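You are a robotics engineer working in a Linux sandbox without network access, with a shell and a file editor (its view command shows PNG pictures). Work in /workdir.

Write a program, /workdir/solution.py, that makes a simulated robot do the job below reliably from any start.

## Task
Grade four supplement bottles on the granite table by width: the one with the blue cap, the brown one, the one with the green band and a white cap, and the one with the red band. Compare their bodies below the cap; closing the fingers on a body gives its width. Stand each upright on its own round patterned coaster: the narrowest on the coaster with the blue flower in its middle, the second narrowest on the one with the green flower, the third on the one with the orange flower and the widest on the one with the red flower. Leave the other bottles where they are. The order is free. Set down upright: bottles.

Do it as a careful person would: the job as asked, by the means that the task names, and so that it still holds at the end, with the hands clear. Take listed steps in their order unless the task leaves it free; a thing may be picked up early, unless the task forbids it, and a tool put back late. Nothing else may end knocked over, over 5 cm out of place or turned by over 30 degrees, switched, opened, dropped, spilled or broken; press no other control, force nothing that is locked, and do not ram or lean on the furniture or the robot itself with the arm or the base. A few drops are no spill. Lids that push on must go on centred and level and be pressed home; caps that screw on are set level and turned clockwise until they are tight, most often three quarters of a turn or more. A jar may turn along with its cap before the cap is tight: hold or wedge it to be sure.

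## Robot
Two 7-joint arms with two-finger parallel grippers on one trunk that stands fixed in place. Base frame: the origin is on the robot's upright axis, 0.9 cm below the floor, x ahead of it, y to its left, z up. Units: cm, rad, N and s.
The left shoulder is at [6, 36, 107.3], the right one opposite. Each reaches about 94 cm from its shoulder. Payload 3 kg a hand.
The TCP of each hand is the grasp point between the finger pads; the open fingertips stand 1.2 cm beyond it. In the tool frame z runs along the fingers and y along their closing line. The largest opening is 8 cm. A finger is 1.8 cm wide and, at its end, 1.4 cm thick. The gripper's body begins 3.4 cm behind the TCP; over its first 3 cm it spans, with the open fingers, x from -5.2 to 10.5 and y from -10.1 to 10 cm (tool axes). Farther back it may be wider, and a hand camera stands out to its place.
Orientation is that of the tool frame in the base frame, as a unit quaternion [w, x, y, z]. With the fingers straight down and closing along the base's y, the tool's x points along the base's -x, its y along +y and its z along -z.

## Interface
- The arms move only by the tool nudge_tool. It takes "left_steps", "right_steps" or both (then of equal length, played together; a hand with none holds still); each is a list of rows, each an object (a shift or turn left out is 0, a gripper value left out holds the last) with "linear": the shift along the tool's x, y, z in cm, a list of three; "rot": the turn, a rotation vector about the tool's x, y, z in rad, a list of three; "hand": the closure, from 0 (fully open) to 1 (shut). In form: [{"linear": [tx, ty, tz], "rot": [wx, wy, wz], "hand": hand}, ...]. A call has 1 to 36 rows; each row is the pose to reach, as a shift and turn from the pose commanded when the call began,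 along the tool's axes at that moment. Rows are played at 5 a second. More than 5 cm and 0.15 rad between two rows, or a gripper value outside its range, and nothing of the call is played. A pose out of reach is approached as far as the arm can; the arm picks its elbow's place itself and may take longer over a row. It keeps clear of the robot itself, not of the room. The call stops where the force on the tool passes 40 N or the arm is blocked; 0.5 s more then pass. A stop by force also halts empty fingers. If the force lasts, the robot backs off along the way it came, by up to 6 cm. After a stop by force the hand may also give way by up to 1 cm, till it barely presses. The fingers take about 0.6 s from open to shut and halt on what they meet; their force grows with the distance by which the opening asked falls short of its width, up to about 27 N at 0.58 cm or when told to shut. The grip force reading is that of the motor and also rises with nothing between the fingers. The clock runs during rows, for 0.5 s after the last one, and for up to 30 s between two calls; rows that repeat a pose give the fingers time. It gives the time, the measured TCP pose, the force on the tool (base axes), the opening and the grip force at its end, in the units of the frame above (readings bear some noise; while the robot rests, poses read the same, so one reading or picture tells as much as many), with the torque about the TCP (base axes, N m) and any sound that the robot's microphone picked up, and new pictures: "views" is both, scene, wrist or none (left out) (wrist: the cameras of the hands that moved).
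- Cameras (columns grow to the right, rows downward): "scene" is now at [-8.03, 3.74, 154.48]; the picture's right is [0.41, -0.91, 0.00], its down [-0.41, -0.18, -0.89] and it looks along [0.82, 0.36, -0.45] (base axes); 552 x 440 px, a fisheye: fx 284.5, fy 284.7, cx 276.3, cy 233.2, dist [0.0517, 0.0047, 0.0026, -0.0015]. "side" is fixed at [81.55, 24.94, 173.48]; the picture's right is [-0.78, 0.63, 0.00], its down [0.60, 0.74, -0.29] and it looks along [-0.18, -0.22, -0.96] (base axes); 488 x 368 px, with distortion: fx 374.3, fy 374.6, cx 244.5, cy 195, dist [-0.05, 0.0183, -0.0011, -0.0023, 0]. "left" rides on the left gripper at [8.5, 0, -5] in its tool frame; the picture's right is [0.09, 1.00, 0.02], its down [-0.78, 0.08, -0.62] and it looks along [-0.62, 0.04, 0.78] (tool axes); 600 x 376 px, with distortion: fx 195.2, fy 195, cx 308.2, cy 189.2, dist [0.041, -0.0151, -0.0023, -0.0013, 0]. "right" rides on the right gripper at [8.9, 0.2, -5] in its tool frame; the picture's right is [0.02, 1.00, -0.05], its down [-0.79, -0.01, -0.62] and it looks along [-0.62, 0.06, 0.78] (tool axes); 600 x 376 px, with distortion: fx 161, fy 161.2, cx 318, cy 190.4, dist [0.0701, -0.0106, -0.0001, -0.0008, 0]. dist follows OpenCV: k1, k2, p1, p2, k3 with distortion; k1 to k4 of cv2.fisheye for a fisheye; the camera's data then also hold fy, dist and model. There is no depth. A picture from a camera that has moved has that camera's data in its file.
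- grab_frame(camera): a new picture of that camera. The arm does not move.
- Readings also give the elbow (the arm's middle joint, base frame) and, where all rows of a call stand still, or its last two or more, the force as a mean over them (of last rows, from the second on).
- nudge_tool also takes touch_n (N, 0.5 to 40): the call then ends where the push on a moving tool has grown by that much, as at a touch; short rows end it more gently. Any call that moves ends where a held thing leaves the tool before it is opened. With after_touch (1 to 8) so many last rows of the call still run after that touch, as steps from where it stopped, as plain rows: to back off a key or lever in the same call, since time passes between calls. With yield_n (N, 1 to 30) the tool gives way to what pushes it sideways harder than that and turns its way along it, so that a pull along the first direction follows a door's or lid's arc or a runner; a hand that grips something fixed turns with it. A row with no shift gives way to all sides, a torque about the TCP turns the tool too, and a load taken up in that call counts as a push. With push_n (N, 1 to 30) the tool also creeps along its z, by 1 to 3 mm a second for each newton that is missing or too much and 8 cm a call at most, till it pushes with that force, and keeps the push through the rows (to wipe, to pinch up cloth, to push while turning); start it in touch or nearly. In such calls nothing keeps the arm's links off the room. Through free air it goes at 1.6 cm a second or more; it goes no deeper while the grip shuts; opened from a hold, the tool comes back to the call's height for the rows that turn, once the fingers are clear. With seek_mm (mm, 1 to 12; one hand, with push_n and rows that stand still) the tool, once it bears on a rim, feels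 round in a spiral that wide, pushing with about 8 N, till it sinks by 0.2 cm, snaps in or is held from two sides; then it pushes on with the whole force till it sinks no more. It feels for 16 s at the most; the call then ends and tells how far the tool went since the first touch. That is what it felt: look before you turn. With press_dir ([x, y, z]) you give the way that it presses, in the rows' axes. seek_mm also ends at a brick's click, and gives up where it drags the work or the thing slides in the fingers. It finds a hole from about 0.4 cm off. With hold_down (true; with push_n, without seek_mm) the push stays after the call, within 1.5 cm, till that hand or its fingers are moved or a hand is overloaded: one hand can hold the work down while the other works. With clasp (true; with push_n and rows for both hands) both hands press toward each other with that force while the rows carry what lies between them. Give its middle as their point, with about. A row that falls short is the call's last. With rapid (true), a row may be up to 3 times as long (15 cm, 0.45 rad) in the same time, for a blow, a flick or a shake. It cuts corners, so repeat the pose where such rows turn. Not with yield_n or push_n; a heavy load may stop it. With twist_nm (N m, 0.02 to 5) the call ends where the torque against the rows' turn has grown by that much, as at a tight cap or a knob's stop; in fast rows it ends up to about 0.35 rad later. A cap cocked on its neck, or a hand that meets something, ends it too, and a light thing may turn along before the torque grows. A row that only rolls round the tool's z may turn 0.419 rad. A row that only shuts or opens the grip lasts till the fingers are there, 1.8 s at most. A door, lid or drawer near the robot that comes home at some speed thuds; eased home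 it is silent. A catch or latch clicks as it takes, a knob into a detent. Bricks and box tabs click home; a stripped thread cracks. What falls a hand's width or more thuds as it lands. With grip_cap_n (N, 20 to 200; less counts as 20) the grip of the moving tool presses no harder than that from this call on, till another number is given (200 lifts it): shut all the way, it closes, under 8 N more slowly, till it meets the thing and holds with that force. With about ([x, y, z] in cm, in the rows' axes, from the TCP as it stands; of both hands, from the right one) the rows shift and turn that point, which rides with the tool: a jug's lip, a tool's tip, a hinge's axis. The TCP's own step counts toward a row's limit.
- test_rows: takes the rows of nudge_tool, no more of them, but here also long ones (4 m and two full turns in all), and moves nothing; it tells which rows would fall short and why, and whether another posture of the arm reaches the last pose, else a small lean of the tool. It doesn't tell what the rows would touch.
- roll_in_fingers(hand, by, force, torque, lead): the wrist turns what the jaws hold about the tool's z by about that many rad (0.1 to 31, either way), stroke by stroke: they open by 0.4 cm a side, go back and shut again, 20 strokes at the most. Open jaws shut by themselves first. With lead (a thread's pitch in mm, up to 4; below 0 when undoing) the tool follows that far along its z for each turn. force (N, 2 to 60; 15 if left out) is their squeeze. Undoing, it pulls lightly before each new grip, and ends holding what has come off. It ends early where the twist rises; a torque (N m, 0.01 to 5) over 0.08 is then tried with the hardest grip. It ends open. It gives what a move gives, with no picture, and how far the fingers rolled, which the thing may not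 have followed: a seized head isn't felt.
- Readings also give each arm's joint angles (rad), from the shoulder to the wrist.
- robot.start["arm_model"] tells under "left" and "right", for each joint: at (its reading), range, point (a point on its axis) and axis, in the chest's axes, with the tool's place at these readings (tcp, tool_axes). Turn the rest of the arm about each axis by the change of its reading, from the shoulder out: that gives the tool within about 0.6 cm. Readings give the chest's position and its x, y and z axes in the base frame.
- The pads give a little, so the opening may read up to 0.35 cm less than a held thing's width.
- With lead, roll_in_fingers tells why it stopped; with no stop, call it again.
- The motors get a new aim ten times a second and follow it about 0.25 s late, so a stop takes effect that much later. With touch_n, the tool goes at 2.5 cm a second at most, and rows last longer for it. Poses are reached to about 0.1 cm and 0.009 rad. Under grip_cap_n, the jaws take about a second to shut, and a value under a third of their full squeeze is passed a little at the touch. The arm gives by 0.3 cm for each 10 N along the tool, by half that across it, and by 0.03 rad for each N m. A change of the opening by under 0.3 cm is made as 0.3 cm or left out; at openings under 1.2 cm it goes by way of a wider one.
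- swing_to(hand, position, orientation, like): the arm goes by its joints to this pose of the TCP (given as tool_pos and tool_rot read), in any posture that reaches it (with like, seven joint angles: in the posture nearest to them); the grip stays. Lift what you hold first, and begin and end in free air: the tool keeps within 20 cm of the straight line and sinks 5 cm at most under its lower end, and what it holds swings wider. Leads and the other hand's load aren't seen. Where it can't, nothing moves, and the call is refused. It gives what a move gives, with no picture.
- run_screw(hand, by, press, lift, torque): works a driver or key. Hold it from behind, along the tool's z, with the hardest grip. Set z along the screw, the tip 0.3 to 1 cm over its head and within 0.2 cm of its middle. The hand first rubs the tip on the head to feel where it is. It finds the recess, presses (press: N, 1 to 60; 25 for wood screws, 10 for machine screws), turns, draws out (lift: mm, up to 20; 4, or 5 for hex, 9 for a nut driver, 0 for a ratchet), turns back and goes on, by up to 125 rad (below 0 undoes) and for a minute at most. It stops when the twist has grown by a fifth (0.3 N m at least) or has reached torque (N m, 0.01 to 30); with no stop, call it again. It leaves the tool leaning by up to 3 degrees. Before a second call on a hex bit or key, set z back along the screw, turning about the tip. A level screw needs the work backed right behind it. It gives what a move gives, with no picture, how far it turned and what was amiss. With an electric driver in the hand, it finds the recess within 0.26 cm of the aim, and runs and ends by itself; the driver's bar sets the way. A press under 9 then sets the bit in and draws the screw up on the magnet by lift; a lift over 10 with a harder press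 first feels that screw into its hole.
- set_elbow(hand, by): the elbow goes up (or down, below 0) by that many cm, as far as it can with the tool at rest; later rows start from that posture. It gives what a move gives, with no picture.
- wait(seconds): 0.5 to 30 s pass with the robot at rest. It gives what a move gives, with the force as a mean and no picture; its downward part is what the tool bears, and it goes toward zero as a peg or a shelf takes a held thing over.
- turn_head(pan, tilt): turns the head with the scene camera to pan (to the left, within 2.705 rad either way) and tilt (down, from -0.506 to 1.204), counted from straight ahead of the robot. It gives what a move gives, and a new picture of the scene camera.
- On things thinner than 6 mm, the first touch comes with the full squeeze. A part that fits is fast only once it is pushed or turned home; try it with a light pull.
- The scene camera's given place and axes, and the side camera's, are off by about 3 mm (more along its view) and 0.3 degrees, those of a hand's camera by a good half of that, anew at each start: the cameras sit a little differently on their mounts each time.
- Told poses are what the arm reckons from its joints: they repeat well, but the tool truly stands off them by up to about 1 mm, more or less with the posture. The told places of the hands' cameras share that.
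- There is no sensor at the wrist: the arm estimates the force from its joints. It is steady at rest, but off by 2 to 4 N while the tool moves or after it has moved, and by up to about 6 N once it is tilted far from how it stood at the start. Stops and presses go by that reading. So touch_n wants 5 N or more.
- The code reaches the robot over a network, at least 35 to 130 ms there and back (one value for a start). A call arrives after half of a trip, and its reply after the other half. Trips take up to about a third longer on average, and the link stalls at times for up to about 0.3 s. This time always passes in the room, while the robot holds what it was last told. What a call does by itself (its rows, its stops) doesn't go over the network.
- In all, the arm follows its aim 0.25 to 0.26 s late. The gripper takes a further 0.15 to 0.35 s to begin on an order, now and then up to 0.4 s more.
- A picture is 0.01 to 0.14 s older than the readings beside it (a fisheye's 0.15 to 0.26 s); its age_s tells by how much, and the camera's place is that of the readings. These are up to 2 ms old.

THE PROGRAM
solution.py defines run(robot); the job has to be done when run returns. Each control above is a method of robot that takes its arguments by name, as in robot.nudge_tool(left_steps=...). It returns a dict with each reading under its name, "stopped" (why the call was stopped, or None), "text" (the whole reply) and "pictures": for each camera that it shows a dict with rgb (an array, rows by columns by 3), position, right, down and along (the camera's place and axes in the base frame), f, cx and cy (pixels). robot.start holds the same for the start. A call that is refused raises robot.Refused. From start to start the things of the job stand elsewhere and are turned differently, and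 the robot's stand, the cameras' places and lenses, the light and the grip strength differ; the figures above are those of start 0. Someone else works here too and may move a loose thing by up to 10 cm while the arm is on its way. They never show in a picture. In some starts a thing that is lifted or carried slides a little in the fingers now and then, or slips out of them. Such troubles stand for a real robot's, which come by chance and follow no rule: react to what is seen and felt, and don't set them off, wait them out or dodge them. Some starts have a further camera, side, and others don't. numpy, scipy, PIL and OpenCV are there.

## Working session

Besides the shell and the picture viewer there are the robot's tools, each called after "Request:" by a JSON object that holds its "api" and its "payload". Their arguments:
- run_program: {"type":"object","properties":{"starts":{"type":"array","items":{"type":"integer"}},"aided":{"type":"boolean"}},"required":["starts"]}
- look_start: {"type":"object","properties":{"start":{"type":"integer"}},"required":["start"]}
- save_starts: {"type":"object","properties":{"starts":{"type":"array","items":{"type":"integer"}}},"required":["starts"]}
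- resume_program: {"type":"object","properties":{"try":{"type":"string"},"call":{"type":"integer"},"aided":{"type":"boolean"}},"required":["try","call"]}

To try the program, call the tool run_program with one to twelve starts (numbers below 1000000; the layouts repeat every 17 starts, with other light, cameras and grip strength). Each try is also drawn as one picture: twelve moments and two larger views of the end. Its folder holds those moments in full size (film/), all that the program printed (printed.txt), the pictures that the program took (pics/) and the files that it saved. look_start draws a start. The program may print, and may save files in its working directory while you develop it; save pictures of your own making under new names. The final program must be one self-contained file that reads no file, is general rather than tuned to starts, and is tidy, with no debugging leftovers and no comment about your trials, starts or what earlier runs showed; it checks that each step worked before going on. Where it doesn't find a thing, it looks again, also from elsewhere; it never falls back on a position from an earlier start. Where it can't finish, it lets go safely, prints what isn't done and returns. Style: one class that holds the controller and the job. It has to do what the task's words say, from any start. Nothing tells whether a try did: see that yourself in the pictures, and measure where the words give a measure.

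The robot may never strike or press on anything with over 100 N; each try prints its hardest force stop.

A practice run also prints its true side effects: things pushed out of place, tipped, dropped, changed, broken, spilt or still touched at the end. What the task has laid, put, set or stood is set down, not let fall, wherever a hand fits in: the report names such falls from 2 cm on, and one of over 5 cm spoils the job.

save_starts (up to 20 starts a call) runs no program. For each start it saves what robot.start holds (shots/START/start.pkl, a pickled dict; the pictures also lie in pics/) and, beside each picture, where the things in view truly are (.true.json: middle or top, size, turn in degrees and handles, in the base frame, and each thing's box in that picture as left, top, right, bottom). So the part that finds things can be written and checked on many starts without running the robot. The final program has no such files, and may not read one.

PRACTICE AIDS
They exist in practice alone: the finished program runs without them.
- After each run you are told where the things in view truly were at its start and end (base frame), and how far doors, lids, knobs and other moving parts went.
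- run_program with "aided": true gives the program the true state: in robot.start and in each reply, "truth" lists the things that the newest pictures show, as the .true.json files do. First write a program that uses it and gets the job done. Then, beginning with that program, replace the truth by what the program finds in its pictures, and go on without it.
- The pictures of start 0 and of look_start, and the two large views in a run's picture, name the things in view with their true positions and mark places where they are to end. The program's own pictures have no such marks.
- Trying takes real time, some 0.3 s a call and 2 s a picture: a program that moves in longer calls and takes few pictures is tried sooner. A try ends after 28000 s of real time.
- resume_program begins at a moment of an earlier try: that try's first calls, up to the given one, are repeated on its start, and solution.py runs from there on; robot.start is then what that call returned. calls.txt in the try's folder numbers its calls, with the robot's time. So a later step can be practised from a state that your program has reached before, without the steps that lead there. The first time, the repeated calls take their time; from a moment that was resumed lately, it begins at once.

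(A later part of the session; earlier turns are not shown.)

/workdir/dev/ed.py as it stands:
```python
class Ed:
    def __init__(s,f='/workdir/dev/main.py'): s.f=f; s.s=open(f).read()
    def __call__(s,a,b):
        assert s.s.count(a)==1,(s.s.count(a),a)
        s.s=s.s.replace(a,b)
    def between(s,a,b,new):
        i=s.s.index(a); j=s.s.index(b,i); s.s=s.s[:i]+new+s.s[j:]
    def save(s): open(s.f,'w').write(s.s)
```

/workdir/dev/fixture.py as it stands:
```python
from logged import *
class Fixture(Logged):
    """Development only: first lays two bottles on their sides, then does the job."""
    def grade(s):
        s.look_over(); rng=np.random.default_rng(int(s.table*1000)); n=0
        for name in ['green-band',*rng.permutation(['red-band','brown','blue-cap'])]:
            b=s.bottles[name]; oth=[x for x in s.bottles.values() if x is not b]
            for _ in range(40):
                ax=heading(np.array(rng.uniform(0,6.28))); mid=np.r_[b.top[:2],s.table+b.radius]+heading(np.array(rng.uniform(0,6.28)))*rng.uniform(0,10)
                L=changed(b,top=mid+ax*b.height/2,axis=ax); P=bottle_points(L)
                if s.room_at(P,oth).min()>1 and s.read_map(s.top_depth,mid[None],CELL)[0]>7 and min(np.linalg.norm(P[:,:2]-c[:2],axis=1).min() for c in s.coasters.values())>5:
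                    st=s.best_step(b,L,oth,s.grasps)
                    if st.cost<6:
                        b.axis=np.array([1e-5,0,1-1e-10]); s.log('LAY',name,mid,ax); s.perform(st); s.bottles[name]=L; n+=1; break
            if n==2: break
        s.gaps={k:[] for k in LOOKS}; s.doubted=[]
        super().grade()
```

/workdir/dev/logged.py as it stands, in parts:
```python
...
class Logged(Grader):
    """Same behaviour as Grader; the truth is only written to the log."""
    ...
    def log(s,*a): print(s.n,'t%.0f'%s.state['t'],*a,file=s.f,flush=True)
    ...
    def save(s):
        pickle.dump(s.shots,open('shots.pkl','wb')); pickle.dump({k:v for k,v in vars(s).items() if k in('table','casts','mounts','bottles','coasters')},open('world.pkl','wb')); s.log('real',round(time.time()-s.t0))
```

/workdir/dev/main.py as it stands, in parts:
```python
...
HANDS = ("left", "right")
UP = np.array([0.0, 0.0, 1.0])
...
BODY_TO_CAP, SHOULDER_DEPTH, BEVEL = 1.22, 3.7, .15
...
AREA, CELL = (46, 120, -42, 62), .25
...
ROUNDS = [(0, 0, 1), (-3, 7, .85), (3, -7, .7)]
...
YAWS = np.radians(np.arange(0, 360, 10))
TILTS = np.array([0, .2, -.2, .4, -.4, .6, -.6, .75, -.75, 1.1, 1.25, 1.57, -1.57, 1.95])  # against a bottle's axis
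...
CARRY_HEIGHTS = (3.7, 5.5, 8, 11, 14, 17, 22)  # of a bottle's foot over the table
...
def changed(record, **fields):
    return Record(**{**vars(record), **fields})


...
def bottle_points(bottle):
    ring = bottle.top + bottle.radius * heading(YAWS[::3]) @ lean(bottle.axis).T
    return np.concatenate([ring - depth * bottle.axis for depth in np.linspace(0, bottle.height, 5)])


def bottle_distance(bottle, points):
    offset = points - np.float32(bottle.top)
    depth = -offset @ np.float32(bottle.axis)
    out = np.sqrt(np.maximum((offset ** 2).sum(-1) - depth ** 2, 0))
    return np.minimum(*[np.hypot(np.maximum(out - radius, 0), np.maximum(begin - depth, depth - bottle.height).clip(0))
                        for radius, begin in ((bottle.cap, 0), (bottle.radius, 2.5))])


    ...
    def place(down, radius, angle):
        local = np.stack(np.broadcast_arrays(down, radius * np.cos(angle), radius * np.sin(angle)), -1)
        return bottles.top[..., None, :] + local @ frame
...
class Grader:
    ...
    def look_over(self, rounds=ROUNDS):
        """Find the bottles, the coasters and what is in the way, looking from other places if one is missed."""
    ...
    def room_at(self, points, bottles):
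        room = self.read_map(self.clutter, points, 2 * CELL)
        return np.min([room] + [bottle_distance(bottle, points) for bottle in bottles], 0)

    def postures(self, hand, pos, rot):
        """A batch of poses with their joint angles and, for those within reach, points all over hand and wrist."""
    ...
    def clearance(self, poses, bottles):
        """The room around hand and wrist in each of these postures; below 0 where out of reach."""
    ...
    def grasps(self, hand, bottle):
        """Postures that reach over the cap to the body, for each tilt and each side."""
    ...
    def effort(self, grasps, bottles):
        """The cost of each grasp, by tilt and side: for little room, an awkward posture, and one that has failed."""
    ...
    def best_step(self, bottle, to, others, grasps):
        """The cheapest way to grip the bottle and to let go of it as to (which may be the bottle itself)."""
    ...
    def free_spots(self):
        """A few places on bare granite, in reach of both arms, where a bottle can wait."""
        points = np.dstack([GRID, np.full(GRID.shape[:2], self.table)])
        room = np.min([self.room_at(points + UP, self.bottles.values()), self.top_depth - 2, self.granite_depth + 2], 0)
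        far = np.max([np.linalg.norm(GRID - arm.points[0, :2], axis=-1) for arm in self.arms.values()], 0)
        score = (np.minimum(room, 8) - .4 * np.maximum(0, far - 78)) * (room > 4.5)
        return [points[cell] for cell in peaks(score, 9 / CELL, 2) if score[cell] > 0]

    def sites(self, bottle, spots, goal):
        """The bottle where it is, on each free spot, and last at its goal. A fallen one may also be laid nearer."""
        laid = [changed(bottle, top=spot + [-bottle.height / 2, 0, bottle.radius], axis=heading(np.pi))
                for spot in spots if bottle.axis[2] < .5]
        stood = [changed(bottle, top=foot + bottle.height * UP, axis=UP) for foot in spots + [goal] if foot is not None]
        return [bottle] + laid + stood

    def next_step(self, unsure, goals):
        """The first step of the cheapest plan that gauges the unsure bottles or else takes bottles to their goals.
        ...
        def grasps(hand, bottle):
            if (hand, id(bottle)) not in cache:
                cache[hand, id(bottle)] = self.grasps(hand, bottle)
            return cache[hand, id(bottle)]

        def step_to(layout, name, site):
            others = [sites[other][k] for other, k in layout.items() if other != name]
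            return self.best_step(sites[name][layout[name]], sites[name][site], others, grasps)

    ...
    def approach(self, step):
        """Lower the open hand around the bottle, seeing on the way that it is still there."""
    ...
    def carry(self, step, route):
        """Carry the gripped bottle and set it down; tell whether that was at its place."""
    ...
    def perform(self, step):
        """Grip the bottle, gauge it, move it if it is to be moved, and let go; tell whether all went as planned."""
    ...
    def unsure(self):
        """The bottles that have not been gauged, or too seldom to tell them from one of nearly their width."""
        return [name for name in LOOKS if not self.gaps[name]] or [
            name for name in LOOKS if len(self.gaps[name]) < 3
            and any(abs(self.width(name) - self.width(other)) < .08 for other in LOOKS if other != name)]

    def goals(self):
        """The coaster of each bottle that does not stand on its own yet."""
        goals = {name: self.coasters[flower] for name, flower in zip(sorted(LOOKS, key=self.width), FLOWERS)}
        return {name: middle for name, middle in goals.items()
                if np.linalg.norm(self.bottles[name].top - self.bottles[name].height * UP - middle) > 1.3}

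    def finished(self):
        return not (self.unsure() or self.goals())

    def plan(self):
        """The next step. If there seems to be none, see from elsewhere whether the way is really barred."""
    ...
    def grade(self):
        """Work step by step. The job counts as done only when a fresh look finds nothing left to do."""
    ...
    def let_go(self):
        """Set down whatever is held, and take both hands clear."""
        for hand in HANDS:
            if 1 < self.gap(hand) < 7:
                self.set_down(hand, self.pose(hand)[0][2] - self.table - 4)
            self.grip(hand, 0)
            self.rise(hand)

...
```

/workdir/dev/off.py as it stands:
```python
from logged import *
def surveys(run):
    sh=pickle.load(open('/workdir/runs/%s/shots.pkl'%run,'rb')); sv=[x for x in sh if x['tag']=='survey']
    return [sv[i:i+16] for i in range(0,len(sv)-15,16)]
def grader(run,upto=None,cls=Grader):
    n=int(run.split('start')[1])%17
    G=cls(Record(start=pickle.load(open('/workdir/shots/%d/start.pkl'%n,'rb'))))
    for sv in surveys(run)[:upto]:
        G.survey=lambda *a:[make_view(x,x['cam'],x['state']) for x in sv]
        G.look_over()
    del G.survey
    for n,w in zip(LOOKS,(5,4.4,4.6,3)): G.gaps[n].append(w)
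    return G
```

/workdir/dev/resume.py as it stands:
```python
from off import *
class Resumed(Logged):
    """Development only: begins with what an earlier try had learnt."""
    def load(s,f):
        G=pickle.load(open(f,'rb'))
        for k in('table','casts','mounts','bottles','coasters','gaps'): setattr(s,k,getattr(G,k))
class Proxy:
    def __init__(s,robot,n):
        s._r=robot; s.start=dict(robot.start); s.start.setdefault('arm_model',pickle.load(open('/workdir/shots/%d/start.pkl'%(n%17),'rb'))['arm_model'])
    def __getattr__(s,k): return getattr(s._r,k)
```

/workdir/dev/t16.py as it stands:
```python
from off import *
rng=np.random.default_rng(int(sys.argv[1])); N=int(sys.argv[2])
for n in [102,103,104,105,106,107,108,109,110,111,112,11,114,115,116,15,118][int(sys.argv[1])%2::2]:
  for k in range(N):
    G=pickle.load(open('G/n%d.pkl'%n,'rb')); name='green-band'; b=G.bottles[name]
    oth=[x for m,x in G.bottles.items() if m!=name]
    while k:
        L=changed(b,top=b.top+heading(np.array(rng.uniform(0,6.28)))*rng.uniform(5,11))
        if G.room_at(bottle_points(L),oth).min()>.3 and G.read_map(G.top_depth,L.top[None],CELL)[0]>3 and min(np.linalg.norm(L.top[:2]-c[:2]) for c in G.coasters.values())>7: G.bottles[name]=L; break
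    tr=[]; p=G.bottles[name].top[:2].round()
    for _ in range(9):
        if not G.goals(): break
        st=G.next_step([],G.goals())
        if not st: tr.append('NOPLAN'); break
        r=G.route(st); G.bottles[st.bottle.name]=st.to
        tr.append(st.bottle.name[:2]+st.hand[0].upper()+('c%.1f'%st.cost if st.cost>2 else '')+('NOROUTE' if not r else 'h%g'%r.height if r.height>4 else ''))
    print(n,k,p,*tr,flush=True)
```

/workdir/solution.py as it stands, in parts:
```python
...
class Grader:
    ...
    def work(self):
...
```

View /tmp/a.png

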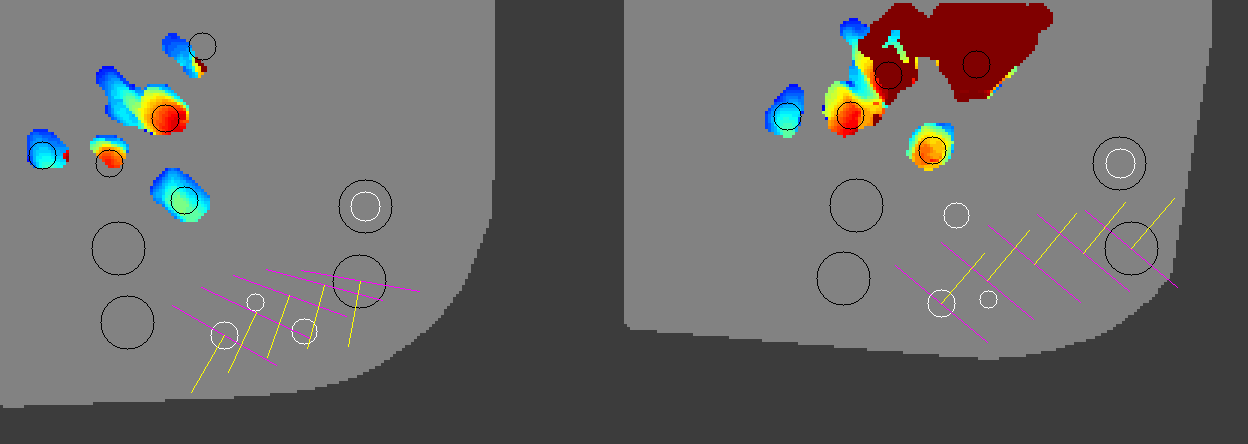

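```bash
cd /workdir/dev && cat > /tmp/e1.py <<'EOF'
import sys; sys.path.insert(0,'/workdir/dev')
from ed import Ed
e=Ed()
e.between('    def best_step(self','    def free_spots(self','''    def best_step(self, hand, bottle, to, others, grasps):
        """The hand's cheapest way to grip the bottle and to let go of it as to (which may be the bottle itself)."""
        way = np.linspace(bottle.top, to.top, 12) - SHOULDER_DEPTH * UP
        detour = sum(np.maximum(0, 1 - bottle_distance(other, way) / 8).mean() for other in others)
        if to is not bottle and self.room_at(bottle_points(to), others).min() < .5:
            detour = np.inf
        take, put = grasps(hand, bottle), grasps(hand, to)
        roll = abs(take.q[:, 6].reshape(len(TILTS), -1, 1) - put.q[:, 6].reshape(len(TILTS), 1, -1))
        cost = self.effort(take, others)[:, :, None] + self.effort(put, others)[:, None] + .1 * roll + 2 * detour
        tilt, a, b = np.unravel_index(cost.argmin(), cost.shape)
        a, b = tilt * len(YAWS) + a, tilt * len(YAWS) + b
        return Record(cost=cost.min(), hand=hand, bottle=bottle, to=to, route=None, joints=[take.q[a], put.q[b]],
                      take=(take.pos[a], take.rot[a]), put=(put.pos[b], put.rot[b]))

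''')
e.between('        def step_to(layout, name, site):','    def route(self, step):','''        def steps_to(layout, name, site):
            others = [sites[other][k] for other, k in layout.items() if other != name]
            steps = [self.best_step(hand, sites[name][layout[name]], sites[name][site], others, grasps) for hand in HANDS]
            return sorted(steps, key=lambda step: step.cost)

        def consider(cost, layout, first):
            if cost < np.inf:
                heapq.heappush(queue, (cost, next(order), layout, first))

        queue, order, visited = [], itertools.count(), []
        consider(0, dict.fromkeys(sites, 0), None)
        while queue:
            cost, _, layout, first = heapq.heappop(queue)
            if layout in visited:
                continue
            if first and first.to is not first.bottle and not first.route:
                first.route = self.route(first)
                if first.route:
                    consider(cost + min(first.route.cost / 20, EXTRA_CARRY), layout, first)
                continue
            if layout is None or not unsure and home.items() <= layout.items():
                return first
            visited.append(layout)
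            if unsure:
                steps = [steps_to(layout, name, layout[name])[0] for name in unsure]
                steps.sort(key=lambda step: (step.hand, step.cost))
                consider(cost + sum(step.cost for step in steps) / 2, None, first or steps[0])
            for name, now in layout.items():
                for site in range(1, len(sites[name])):
                    for step in steps_to(layout, name, site) if now not in (site, home.get(name)) else ():
                        extra = EXTRA_CARRY * (site != home.get(name))
                        consider(cost + step.cost + extra, {**layout, name: site}, first or step)

''')
e('''        """The poses that carry the bottle low and clear to over its place, and its height on the way; or None."""''',
  '''        """The poses that carry the bottle low and clear to over its place, with their height and cost; or None."""''')
e.between('        best, least = None, np.inf\n        for height in CARRY_HEIGHTS','    # ------------------------------------------------------------ handling','''        best, least = None, np.inf
        for height in CARRY_HEIGHTS:
            risk = 8 * (height - CARRY_HEIGHTS[0])
            if least < risk:
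                break
            lifted = paths + height * UP
            poses = self.postures(step.hand, np.concatenate(lifted), np.tile(rots, (len(paths), 1, 1)))
            room = np.minimum(self.clearance(poses, others).reshape(len(paths), -1),
                              self.room_at(lifted[:, :, None] + load, others).min(2))
            cost = (risk + length - length.min() + 30 * brink + np.where(room.min(1) > .3, 0, np.inf)
                    + 25 * np.maximum(0, 2.2 - room.min(1)) ** 2 + 10 * np.maximum(0, 3 - room).mean(1))
            if cost.min() < least:
                least = cost.min()
                best = Record(poses=list(zip(lifted[cost.argmin()], rots))[::6], height=height, cost=least)
        return best

''')
e('''    def carry(self, step, route):
        """Carry the gripped bottle and set it down; tell whether that was at its place."""
        hand, foot = step.hand, np.r_''','''    def carry(self, step):
        """Carry the gripped bottle and set it down; tell whether that was at its place."""
        hand, route, foot = step.hand, step.route, np.r_''')
e('''        route = None if step.to is bottle else self.route(step)
        if not ((route or step.to is bottle) and self.approach(step)):
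''','''        if not self.approach(step):
''')
e('(route is None or self.carry(step, route))','(step.to is bottle or self.carry(step))')
e('''GAUGE_FORCE, TOUCH_FORCE = 20, 7
''','''EXTRA_CARRY = 3  # what it costs a plan to put a bottle aside
GAUGE_FORCE, TOUCH_FORCE = 20, 7
''')
e('''        The search runs over layouts, which give for each bottle the number of its site.
''','''        The search runs over layouts, which give for each bottle the number of its site. Only first steps are routed.
''')
e.between('    def plan(self):','    def let_go(self):','''    def grade(self):
        """Work step by step. The job counts as done only when a fresh look finds nothing left to do."""
        self.look_over()
        barred = 0
        for _ in range(40):
            step = self.next_step(self.unsure(), {} if self.unsure() else self.goals())
            barred = 0 if step else barred + 1
            if barred == len(ROUNDS):
                raise RuntimeError("no hand can get at the bottles that are left")
            if barred:
                self.look_over(ROUNDS[barred:])  # seen from elsewhere, the way may prove free
            elif not self.perform(step):
                self.failed += step.joints
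                self.look_over()
            elif self.finished():
                self.look_over()
            if self.finished():
                return
        raise RuntimeError("too many steps went wrong")

''')
e.save()
EOF
python /tmp/e1.py && awk 'length>120' main.py
sed -i 's/r=G.route(st)/r=st.route/' t13.py t16.py t11.py; grep -n "route" logged.py fixture.py resume.py t11.py
sed -i "s/if r.height>4 else ''))/if r.height>4 else '')+('r%d'%r.cost if r.cost>15 else '')+('' if G.coasters and min(np.linalg.norm(st.to.top[:2]-c[:2]) for c in G.coasters.values())<1 else '*'))/" t16.py
(time python t16.py 0 4 > /tmp/s0.txt & python t16.py 1 4 > /tmp/s1.txt; wait; cat /tmp/s0.txt /tmp/s1.txt)
```

```text
            steps = [self.best_step(hand, sites[name][layout[name]], sites[name][site], others, grasps) for hand in HANDS]
logged.py:54:    def route(s,st):
logged.py:55:        r=super().route(st); s.seen.append('h%g'%r.height if r else 'NOROUTE'); return r
t11.py:19:            r=st.route; G.bottles[st.bottle.name]=st.to
t11.py:20:            if r is None: raise RuntimeError('noroute')
102 0 [79. 10.] blR grL brL reL
102 1 [74.  5.] blR brL grR reL
102 2 [84. 12.] brL blR grL reL
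102 3 [83.  1.] brL reL blRh11r65 grL
104 0 [64. 25.] blL reL brL grL
104 1 [63. 19.] blL reL brL grL
104 2 [62. 32.] blL reL brL grL
104 3 [70. 26.] blL grLh5.5r27 reL brL
106 0 [62. 23.] reL brL blL grL
106 1 [59. 16.] reL blL brLr40 grL
106 2 [68. 30.] blL brLr17 grLh5.5r40 reL
106 3 [68. 20.] blL grLr54 reL brL
108 0 [69.  9.] blR brL grRr49 reL
108 1 [63.  6.] brL blR reL grR
108 2 [64.  5.] blR brL reL grR
108 3 [71. 18.] blR grR reL brL
110 0 [64. -2.] reL blR brL grR
110 1 [72.  3.] blR grR reL brL
110 2 [65. -8.] reL blR brL grR
110 3 [67. -5.] reL blR brL grR
112 0 [65.  8.] blR brL grR reL
112 1 [62. 13.] blR brL grR reL
112 2 [56. 11.] reL blR brL grR
112 3 [66. 14.] blR brL grR reL
114 0 [65. 12.] blR grR reL brL
114 1 [60. 15.] blR reL brL grR
114 2 [72. 16.] blR grL reL brL
114 3 [62. 20.] blR brL grR reL
116 0 [76. 13.] blR grL brL reL
116 1 [79. 24.] blR grL brL reL
116 2 [72. 18.] blR grL brL reL
116 3 [68.  6.] brL blR grR reL
118 0 [82.  9.] blR grL reL brL
118 1 [72. 13.] blR grR reL brL
118 2 [75.  9.] blR grR reL brL
118 3 [74.  2.] blR grR reL brL
103 0 [76. 15.] blR grL brL reL
103 1 [73. 22.] blR grL brL reL
103 2 [80.  8.] blR grL brL reL
103 3 [71. 13.] blR brL grL reL
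105 0 [71. 19.] blR grR reL brL
105 1 [71. 11.] blR grR reL brL
105 2 [68. 26.] blR grL reL brL
105 3 [76. 25.] blR grL reL brL
107 0 [65.  3.] blR grR brL reL
107 1 [67. 10.] blR brL grR reL
107 2 [65. -3.] blR grR brL reL
107 3 [74.  1.] brL reL grR blR
109 0 [66. -1.] blR grR reL brL
109 1 [74.  1.] blR grR reL brL
109 2 [71. -8.] blR grR reL brL
109 3 [72.  7.] blR brL grRh11r58 reL
111 0 [62. -7.] blR brL grR reL
111 1 [66.  2.] blR brL grR reL
111 2 [64. -2.] brL blR grR reL
111 3 [ 68. -15.] blR brL grR reL
11 0 [75.  8.] grR reL blR brL
11 1 [75. 13.] blR grL reL brL
11 2 [70.  1.] blR reL brL grR
11 3 [79.  2.] reL brL blRh11r63 grR
115 0 [64.  3.] brL reL blR grR
115 1 [65. 12.] brL blR grRh11r58 reL
115 2 [67. -7.] brL blR grR reL
115 3 [68.  9.] blR grR brL reL
15 0 [75. 13.] blR grL reL brL
15 1 [81.  8.] reL blR grL brL
15 2 [71. 10.] blR reL grR brL
15 3 [70.  4.] blR reL grR brL
real	6m23.954s
user	6m8.279s
sys	0m6.302s
```

```bash
cd /workdir/dev && cat > t17.py <<'EOF'
from off import *
cases=[(102,83,1),(106,59,16),(106,68,20),(108,69,9),(109,72,7),(11,79,2),(115,65,12),(106,68,30)]
ims=[]
for n,x,y in cases:
    G=pickle.load(open('G/n%d.pkl'%n,'rb')); G.failed=[]; b=G.bottles['green-band']
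    G.bottles['green-band']=changed(b,top=np.array([x,y,b.top[2]]))
    tr=[]
    while G.goals():
        st=G.next_step([],G.goals()); r=st.route
        tr.append('%s%s c%.1f h%g r%d'%(st.bottle.name[:2],st.hand[0].upper(),st.cost,r.height,r.cost))
        if r.cost>25:
            h=(G.clutter==0).sum(2)*.5
            im=cv2.applyColorMap(np.uint8(np.clip(h*14,0,255)),cv2.COLORMAP_JET)[...,::-1].copy(); im[(h==0)]=60; im[(h==0)&(G.top_depth[::2,::2]>0)]=130
            im=cv2.resize(im,None,fx=3,fy=3,interpolation=cv2.INTER_NEAREST)
            px=lambda p:(int((p[1]-AREA[2])*6),int((p[0]-AREA[0])*6))
            for c in G.coasters.values(): cv2.circle(im,px(c),27,(0,0,0),1)
            for b in G.bottles.values(): cv2.circle(im,px(b.top),int(b.radius*6),(255,255,255),1)
            for p,R in r.poses:
                cv2.line(im,px(p+R@[0,10,-4]),px(p+R@[0,-10,-4]),(255,0,255),1); cv2.line(im,px(p),px(p+R@[11,0,-4]),(255,255,0),1)
            im=im[::-1,::-1][130:,110:530].copy(); cv2.putText(im,'%d %s'%(n,tr[-1]),(5,300),0,.5,(255,255,255))
            ims.append(im)
        G.bottles[st.bottle.name]=st.to
    print(n,x,y,' | '.join(tr),flush=True)
while len(ims)%3: ims.append(ims[0]*0)
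if ims: cv2.imwrite('/tmp/a.png',np.vstack([np.hstack(ims[i:i+3]) for i in range(0,len(ims),3)])[...,::-1])
EOF
time python t17.py
```

```text
102 83 1 brL c0.3 h3.7 r0 | reL c0.2 h3.7 r1 | blR c0.7 h3.7 r43 | grL c0.8 h3.7 r0
106 59 16 reL c0.2 h3.7 r0 | blL c1.5 h3.7 r0 | brL c0.8 h3.7 r32 | grL c0.2 h3.7 r1
106 68 20 blL c1.5 h3.7 r0 | grL c1.4 h11 r58 | reL c0.2 h3.7 r0 | brL c0.2 h3.7 r0
108 69 9 blR c0.7 h3.7 r0 | brL c0.7 h3.7 r0 | grR c0.9 h3.7 r47 | reL c0.2 h3.7 r1
109 72 7 blR c1.0 h3.7 r0 | brL c0.6 h3.7 r3 | grR c0.8 h11 r58 | reL c0.3 h3.7 r2
11 79 2 reL c0.2 h3.7 r0 | brL c0.3 h3.7 r0 | blR c1.5 h11 r67 | grR c0.6 h3.7 r0
115 65 12 brL c0.4 h3.7 r0 | blR c0.7 h3.7 r0 | grR c0.8 h11 r58 | reL c0.2 h3.7 r0
106 68 30 blL c1.5 h3.7 r0 | brL c1.5 h3.7 r17 | grL c1.0 h5.5 r33 | reL c0.3 h3.7 r2
real	2m9.855s
user	2m5.298s
sys	0m2.456s
```

View /tmp/a.png

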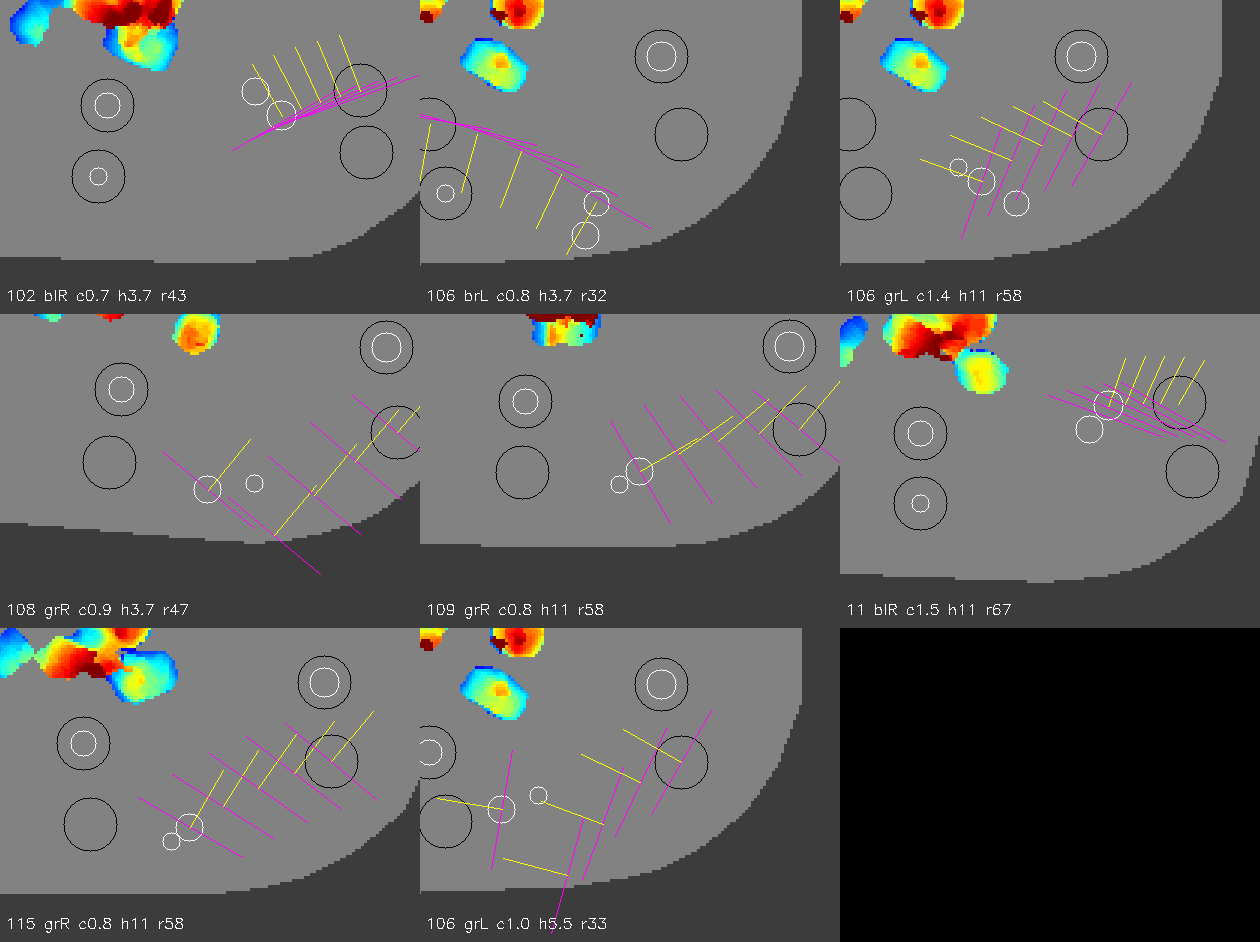

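```bash
cd /workdir/dev && cat > /tmp/e2.py <<'EOF'
import sys; sys.path.insert(0,'/workdir/dev')
from ed import Ed
e=Ed()
e('''            others = [sites[other][k] for other, k in layout.items() if other != name]
            steps = [self.best_step(hand, sites[name][layout[name]], sites[name][site], others, grasps) for hand in HANDS]
            return sorted(steps, key=lambda step: step.cost)
''','''            bottle, to = sites[name][layout[name]], sites[name][site]
            others = [sites[other][k] for other, k in layout.items() if other != name]
            return sorted((self.best_step(hand, bottle, to, others, grasps) for hand in HANDS), key=lambda s: s.cost)
''')
e('''        best, least = None, np.inf
        for height''','''        wanted = np.interp(shares, [0, .15, .85, 1], [.5, 2.2, 2.2, .5])
        best, least = None, np.inf
        for height''')
e('''length.min() + 30 * brink +''','''length.min() + 100 * (brink - brink.min()) +''')
e('''            cost = (risk + length - length.min() + 100 * (brink - brink.min()) + np.where(room.min(1) > .3, 0, np.inf)
                    + 25 * np.maximum(0, 2.2 - room.min(1)) ** 2 + 10 * np.maximum(0, 3 - room).mean(1))
''','''            cost = (risk + length - length.min() + 100 * (brink - brink.min()) + np.where(room.min(1) > .3, 0, np.inf)
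                    + 25 * np.maximum(0, wanted - room).max(1) ** 2 + 10 * np.maximum(0, 3 - room).mean(1))
''')
e.save()
EOF
python /tmp/e2.py && awk 'length>120' main.py; sed -i 's/if r.cost>25/if r.cost>8/' t17.py; time python t17.py
```

```text
102 83 1 brL c0.3 h3.7 r0 | reL c0.2 h3.7 r1 | blR c0.7 h3.7 r3 | grL c0.8 h3.7 r0
106 59 16 reL c0.2 h3.7 r0 | brL c0.8 h3.7 r1 | blL c1.3 h3.7 r0 | grL c0.2 h3.7 r0
106 68 20 blL c1.5 h3.7 r0 | grL c1.4 h3.7 r10 | reL c0.2 h3.7 r0 | brL c0.2 h3.7 r0
108 69 9 blR c0.7 h3.7 r0 | brL c0.7 h3.7 r0 | reL c1.7 h5.5 r34 | grR c0.2 h3.7 r0
109 72 7 blR c1.0 h3.7 r0 | brL c0.6 h3.7 r3 | grR c0.8 h11 r58 | reL c0.3 h3.7 r2
11 79 2 reL c0.2 h3.7 r0 | brL c0.3 h3.7 r0 | blR c1.5 h8 r37 | grR c0.6 h3.7 r0
115 65 12 brL c0.4 h3.7 r0 | blR c0.7 h3.7 r0 | reR c1.8 h8 r38 | grR c0.2 h3.7 r0
106 68 30 blL c1.5 h3.7 r0 | grL c1.1 h3.7 r28 | reL c0.2 h3.7 r0 | brL c0.2 h3.7 r0
real	1m44.912s
user	1m41.533s
sys	0m1.832s
```

View /tmp/a.png

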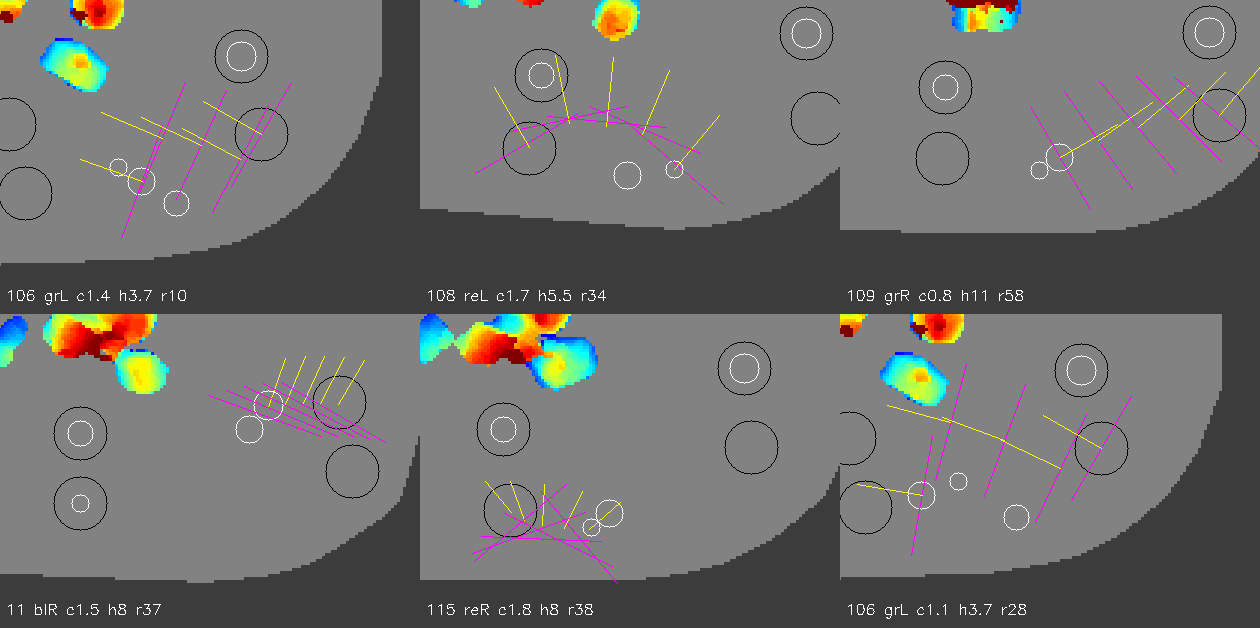

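```bash
cd /workdir/dev && cat > /tmp/e3.py <<'EOF'
import sys; sys.path.insert(0,'/workdir/dev')
from ed import Ed
e=Ed()
e('[.5, 2.2, 2.2, .5]','[0, 2.2, 2.2, 0]')
e.between('            cost = (risk + length','            if cost.min() < least:','''            cost = (risk + length - length.min() + 100 * (brink - brink.min())
                    + 25 * np.maximum(0, wanted - room).max(1) ** 2 + 10 * np.maximum(0, 3 - room).mean(1))
            cost[(room < wanted / 7).any(1)] = np.inf
''')
e.save()
EOF
python /tmp/e3.py && awk 'length>120' main.py; (time python t16.py 2 4 > /tmp/s0.txt & python t17.py; python t16.py 3 3 > /tmp/s1.txt; wait; cat /tmp/s0.txt /tmp/s1.txt | wc -l;  cat /tmp/s0.txt /tmp/s1.txt | grep -E "[hrc][0-9]|NO|\*")
```

```text
102 83 1 brL c0.3 h3.7 r0 | reL c0.2 h3.7 r1 | blR c0.7 h3.7 r3 | grL c0.8 h3.7 r0
106 59 16 reL c0.2 h3.7 r0 | brL c0.8 h3.7 r1 | blL c1.3 h3.7 r0 | grL c0.2 h3.7 r0
106 68 20 blL c1.5 h3.7 r0 | grL c1.4 h3.7 r8 | reL c0.2 h3.7 r0 | brL c0.2 h3.7 r0
108 69 9 blR c0.7 h3.7 r0 | brL c0.7 h3.7 r0 | reL c1.7 h5.5 r34 | grR c0.2 h3.7 r0
109 72 7 blR c1.0 h3.7 r0 | brL c0.6 h3.7 r3 | grR c0.8 h3.7 r2 | reL c0.3 h3.7 r2
11 79 2 reL c0.2 h3.7 r0 | brL c0.3 h3.7 r0 | blR c1.5 h3.7 r6 | grR c0.6 h3.7 r0
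115 65 12 brL c0.4 h3.7 r0 | blR c0.7 h3.7 r0 | grR c0.8 h3.7 r2 | reL c0.2 h3.7 r0
106 68 30 blL c1.5 h3.7 r0 | grL c1.1 h3.7 r28 | reL c0.2 h3.7 r0 | brL c0.2 h3.7 r0
60
106 3 [66. 26.] blL reLc2.0 grL brL
108 0 [69.  9.] blR brL reLh5.5r35 grR
real	5m49.976s
user	5m39.563s
sys	0m5.416s
```

```bash
cd /workdir/dev && cat t11.py logged.py fixture.py stub_logged.py lg.sh
```

```text
from off import *
rng=np.random.default_rng(int(sys.argv[1])); N=int(sys.argv[2])
for n in range(int(sys.argv[1])%2,17,2):
  o=[]
  for k in range(N):
    G=pickle.load(open('G/%d.pkl'%n,'rb')); G.failed=[]
    name='green-band' if k%2==0 else rng.choice(list(LOOKS)); b=G.bottles[name]
    for m,g in G.goals().items():
        if m!=name and k%4>=2 and rng.random()<.6: G.bottles[m]=changed(G.bottles[m],top=g+G.bottles[m].height*UP)
    oth=[x for m,x in G.bottles.items() if m!=name]
    while 1:
        yaw=rng.uniform(0,6.28); ax=heading(np.array(yaw)); mid=np.r_[b.top[:2],G.table+b.radius]+heading(np.array(rng.uniform(0,6.28)))*rng.uniform(0,13)
        L=changed(b,top=mid+ax*b.height/2,axis=ax)
        if G.room_at(bottle_points(L),oth).min()>.3 and G.read_map(G.top_depth,mid[None],CELL)[0]>3 and min(np.linalg.norm(bottle_points(L)[:,:2]-c[:2],axis=1).min() for c in G.coasters.values())>4: break
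    G.bottles[name]=L; tr=[]
    try:
        for _ in range(8):
            st=G.next_step([],G.goals()); tr.append(st.bottle.name[:2]+st.hand[0].upper())
            r=st.route; G.bottles[st.bottle.name]=st.to
            if r is None: raise RuntimeError('noroute')
            if st.bottle.name==name:
                tr.append('t%.2f c%.1f h%g'%(np.arccos(-st.take[1][:,2]@st.bottle.axis),st.cost,r.height))
                if st.to.axis[2]==1: tr.append(str(st.joints[1][3:6])); break
    except RuntimeError as e: tr.append('FAIL '+str(e)[:14])
    print(n,name[:3],mid[:2].round(),'yaw%d'%np.degrees(yaw),*tr,flush=True)
import sys; sys.path.insert(0,'/workdir/dev')
import main
from main import *
import pickle,time
NAMES={'zinc bottle':'blue-cap','fish oil bottle':'brown','magnesium bottle':'green-band','biotin bottle':'red-band'}
KEY={v:k for k,v in NAMES.items()}
np.set_printoptions(suppress=True,linewidth=200,precision=2)
class Logged(Grader):
    """Same behaviour as Grader; the truth is only written to the log."""
    def __init__(s,robot):
        super().__init__(robot); s.shots=[]; s.T={}; s.tag='start'; s.n=0; s.f=open('log.txt','w'); s.note(robot.start); s.t0=time.time()
    def log(s,*a): print(s.n,'t%.0f'%s.state['t'],*a,file=s.f,flush=True)
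    def note(s,r):
        for t in r.get('truth') or []:
            k=t['name']
            if k=='tile coaster':
                ks=[q for q in s.T if q[0]=='coaster']
                d=[np.linalg.norm(np.subtract(s.T[q]['centre'],t['centre'])) for q in ks]
                k=ks[np.argmin(d)] if ks and (min(d)<4 or len(ks)==4) else ('coaster',len(ks))
            if 'placemat' in k or 'napkin' in k or 'glass' in k: continue
            if k in s.T and np.linalg.norm(np.subtract(s.T[k]['centre'],t['centre']))>.6 and not(s.tag.startswith('carry') and NAMES.get(k)==s.tag.split(':')[1]):
                s.log('MOVED',s.tag,k,s.T[k]['centre'],t['centre'],t['tilt'])
            s.T[k]=t
    def call(s,c,**k):
        s.n+=1
        try: super().call(c,**k)
        except s.robot.Refused as e: s.log('REFUSED',c,e); raise
        s.note(s.state)
        if s.state['stopped'] and 'as much as was asked' not in s.state['stopped']: s.log('STOP',s.tag,s.state['stopped'])
    def move(s,g,*a,**k):
        ok=super().move(g,*a,**k)
        if not ok or s.state['stopped']:
            for h in g: s.log('  touch' if s.state['stopped'] else 'SHORT',s.tag,h,s.pose(h)[0]-g[h][0],s.state[h+'_contact_force'],s.gap(h),'' if s.state['stopped'] else s.state[h+'_joint angles'])
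        return ok
    def snap(s,h):
        r=s.robot.grab_frame(camera=h); s.n+=1; s.note(r); p=r['pictures'][h]
        s.shots.append(dict(p,cam=h,tag=s.tag,truth=list(s.T.values()),state={k:v for k,v in s.state.items() if k not in('pictures','truth','text')}))
        s.last=make_view(p,h,s.state); return s.last
    def survey(s,*a): s.tag='survey'; s.log('survey',a); return super().survey(*a)
    def look_over(s,*a):
        super().look_over(*a); o=[]
        for n,b in sorted(s.bottles.items()):
            t=s.T.get(KEY[n]); e=b.top if t is None else b.top-[*t['centre'][:2],t['foot_top_z'][1]] if t['tilt']<3 else b.top-b.axis*b.height/2-t['centre']
            o.append('%s %s %.2f%s'%(n[:3],e,getattr(b,'trust',b.usual),'' if b.axis[2]==1 else ' AXIS%s'%b.axis))
        s.log('  z %.2f'%s.table,' '.join(o))
    def sees_bottle(s,h,b):
        ok=super().sees_bottle(h,b); f=fit_pose(b,[s.corrected(s.last)]); s.seen.append('%.2f/%.1f'%(f.trust,np.linalg.norm(f.top-b.top))); return ok
    def sees_coaster(s,*a):
        ok=super().sees_coaster(*a); s.seen.append('coaster' if ok else 'NOCOASTER'); return ok
    def grip(s,h,c,*a):
        g=super().grip(h,c,*a)
        if c: s.seen.append('g%.2f'%g)
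        return g
    def route(s,st):
        r=super().route(st); s.seen.append('h%g'%r.height if r else 'NOROUTE'); return r
    def carry(s,st,r):
        s.tag='carry:'+st.bottle.name; ok=super().carry(st,r); s.seen.append('down%s g%.2f'%(s.pose(st.hand)[0]-st.put[0],s.gap(st.hand))); return ok
    def perform(s,st):
        s.tag='go:'+st.bottle.name; s.seen=[]; ok=super().perform(st)
        s.log('ok  ' if ok else 'FAIL',st.bottle.name[:3],st.hand[0],'tilt%.2f c%.1f'%(np.arccos(min(1,-st.take[1][:,2]@st.bottle.axis)),st.cost),'gauge' if st.to is st.bottle else 'to%s'%st.to.top[:2].round(),*s.seen)
        return ok
    def save(s):
        pickle.dump(s.shots,open('shots.pkl','wb')); pickle.dump({k:v for k,v in vars(s).items() if k in('table','casts','mounts','bottles','coasters')},open('world.pkl','wb')); s.log('real',round(time.time()-s.t0))
from logged import *
class Fixture(Logged):
    """Development only: first lays two bottles on their sides, then does the job."""
    def grade(s):
        s.look_over(); rng=np.random.default_rng(int(s.table*1000)); n=0
        for name in ['green-band',*rng.permutation(['red-band','brown','blue-cap'])]:
            b=s.bottles[name]; oth=[x for x in s.bottles.values() if x is not b]
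            for _ in range(40):
                ax=heading(np.array(rng.uniform(0,6.28))); mid=np.r_[b.top[:2],s.table+b.radius]+heading(np.array(rng.uniform(0,6.28)))*rng.uniform(0,10)
                L=changed(b,top=mid+ax*b.height/2,axis=ax); P=bottle_points(L)
                if s.room_at(P,oth).min()>1 and s.read_map(s.top_depth,mid[None],CELL)[0]>7 and min(np.linalg.norm(P[:,:2]-c[:2],axis=1).min() for c in s.coasters.values())>5:
                    st=s.best_step(b,L,oth,s.grasps)
                    if st.cost<6:
                        b.axis=np.array([1e-5,0,1-1e-10]); s.log('LAY',name,mid,ax); s.perform(st); s.bottles[name]=L; n+=1; break
            if n==2: break
        s.gaps={k:[] for k in LOOKS}; s.doubted=[]
        super().grade()
import sys; sys.path.insert(0,'/workdir/dev')
from logged import *
def run(robot):
    g=Logged(robot)
    try: g.work()
    finally: g.save()
for d in /workdir/runs/$1_*; do echo == $d; grep -E "FAIL|MOVED|SHORT|STOP|REFUSED| z |to\[" $d/log.txt | cut -c1-200; done
```

```bash
cd /workdir/dev && python - <<'EOF'
from ed import Ed
e=Ed('/workdir/dev/logged.py')
e('''    def route(s,st):
        r=super().route(st); s.seen.append('h%g'%r.height if r else 'NOROUTE'); return r
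    def carry(s,st,r):
        s.tag='carry:'+st.bottle.name; ok=super().carry(st,r);''','''    def carry(s,st):
        s.seen.append('h%g'%st.route.height); s.tag='carry:'+st.bottle.name; ok=super().carry(st);''')
e.save()
e=Ed('/workdir/dev/fixture.py')
e("st=s.best_step(b,L,oth,s.grasps)","st=min((s.best_step(h,b,L,oth,s.grasps) for h in HANDS),key=lambda x:x.cost)")
e("b.axis=np.array([1e-5,0,1-1e-10]); s.log","b.axis=np.array([1e-5,0,1-1e-10]); st.route=s.route(st)\n                        if not st.route: b.axis=UP; continue\n                        s.log")
e.save()
e=Ed('/workdir/dev/t11.py')
e("st=G.next_step([],G.goals()); tr","st=G.next_step([],G.goals())\n            if not st: raise RuntimeError('noplan')\n            tr")
e.save()
EOF
cat > paths.py <<'EOF'
from logged import *
def run(robot):
    """Development only: exercises the give-up paths and the shifted rounds."""
    g=Logged(robot)
    try:
        fb=main.find_bottles
        def blind(*a):
            r=fb(*a); g.log('  found',{k:round(float(b.usual),2) for k,b in r.items()}); r.pop('brown',None); return r
        main.find_bottles=blind; g.work(); main.find_bottles=fb
        lo=g.look_over; g.look_over=lambda *a:lo(ROUNDS[1:])
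        def boom(*a): raise RuntimeError('test stop while holding')
        g.sees_coaster=boom; g.work(); del g.sees_coaster
        g.bottles={}; g.coasters={}; g.look_over=lambda *a:lo(ROUNDS[2:]); g.work()
    finally: g.save()
EOF
printf 'import sys; sys.path.insert(0,"/workdir/dev")\nfrom paths import run\n' > ../solution.py
(time python t11.py 4 3 > /tmp/s0.txt & python t11.py 5 3 > /tmp/s1.txt; wait; cat /tmp/s0.txt /tmp/s1.txt | wc -l;  cat /tmp/s0.txt /tmp/s1.txt | grep -E "FAIL|h[5812]" | cut -c1-150)
```

```text
51
12 gre [63. 17.] yaw102 reL grL t0.60 c2.8 h5.5 [ 1.13 -0.75  0.69]
16 gre [85.  8.] yaw86 FAIL noplan
3 bro [59.  7.] yaw21 blR grR reL brL t0.60 c2.2 h5.5 [0.97 0.6  1.29]
7 blu [82.  1.] yaw200 grR reL brL blR t1.10 c3.7 h8 [ 0.82 -1.44  0.71]
9 bro [64.  2.] yaw136 blR reL grR brL t1.25 c3.3 h5.5 [0.96 1.27 1.44]
real	6m20.774s
user	6m7.888s
sys	0m6.619s
```

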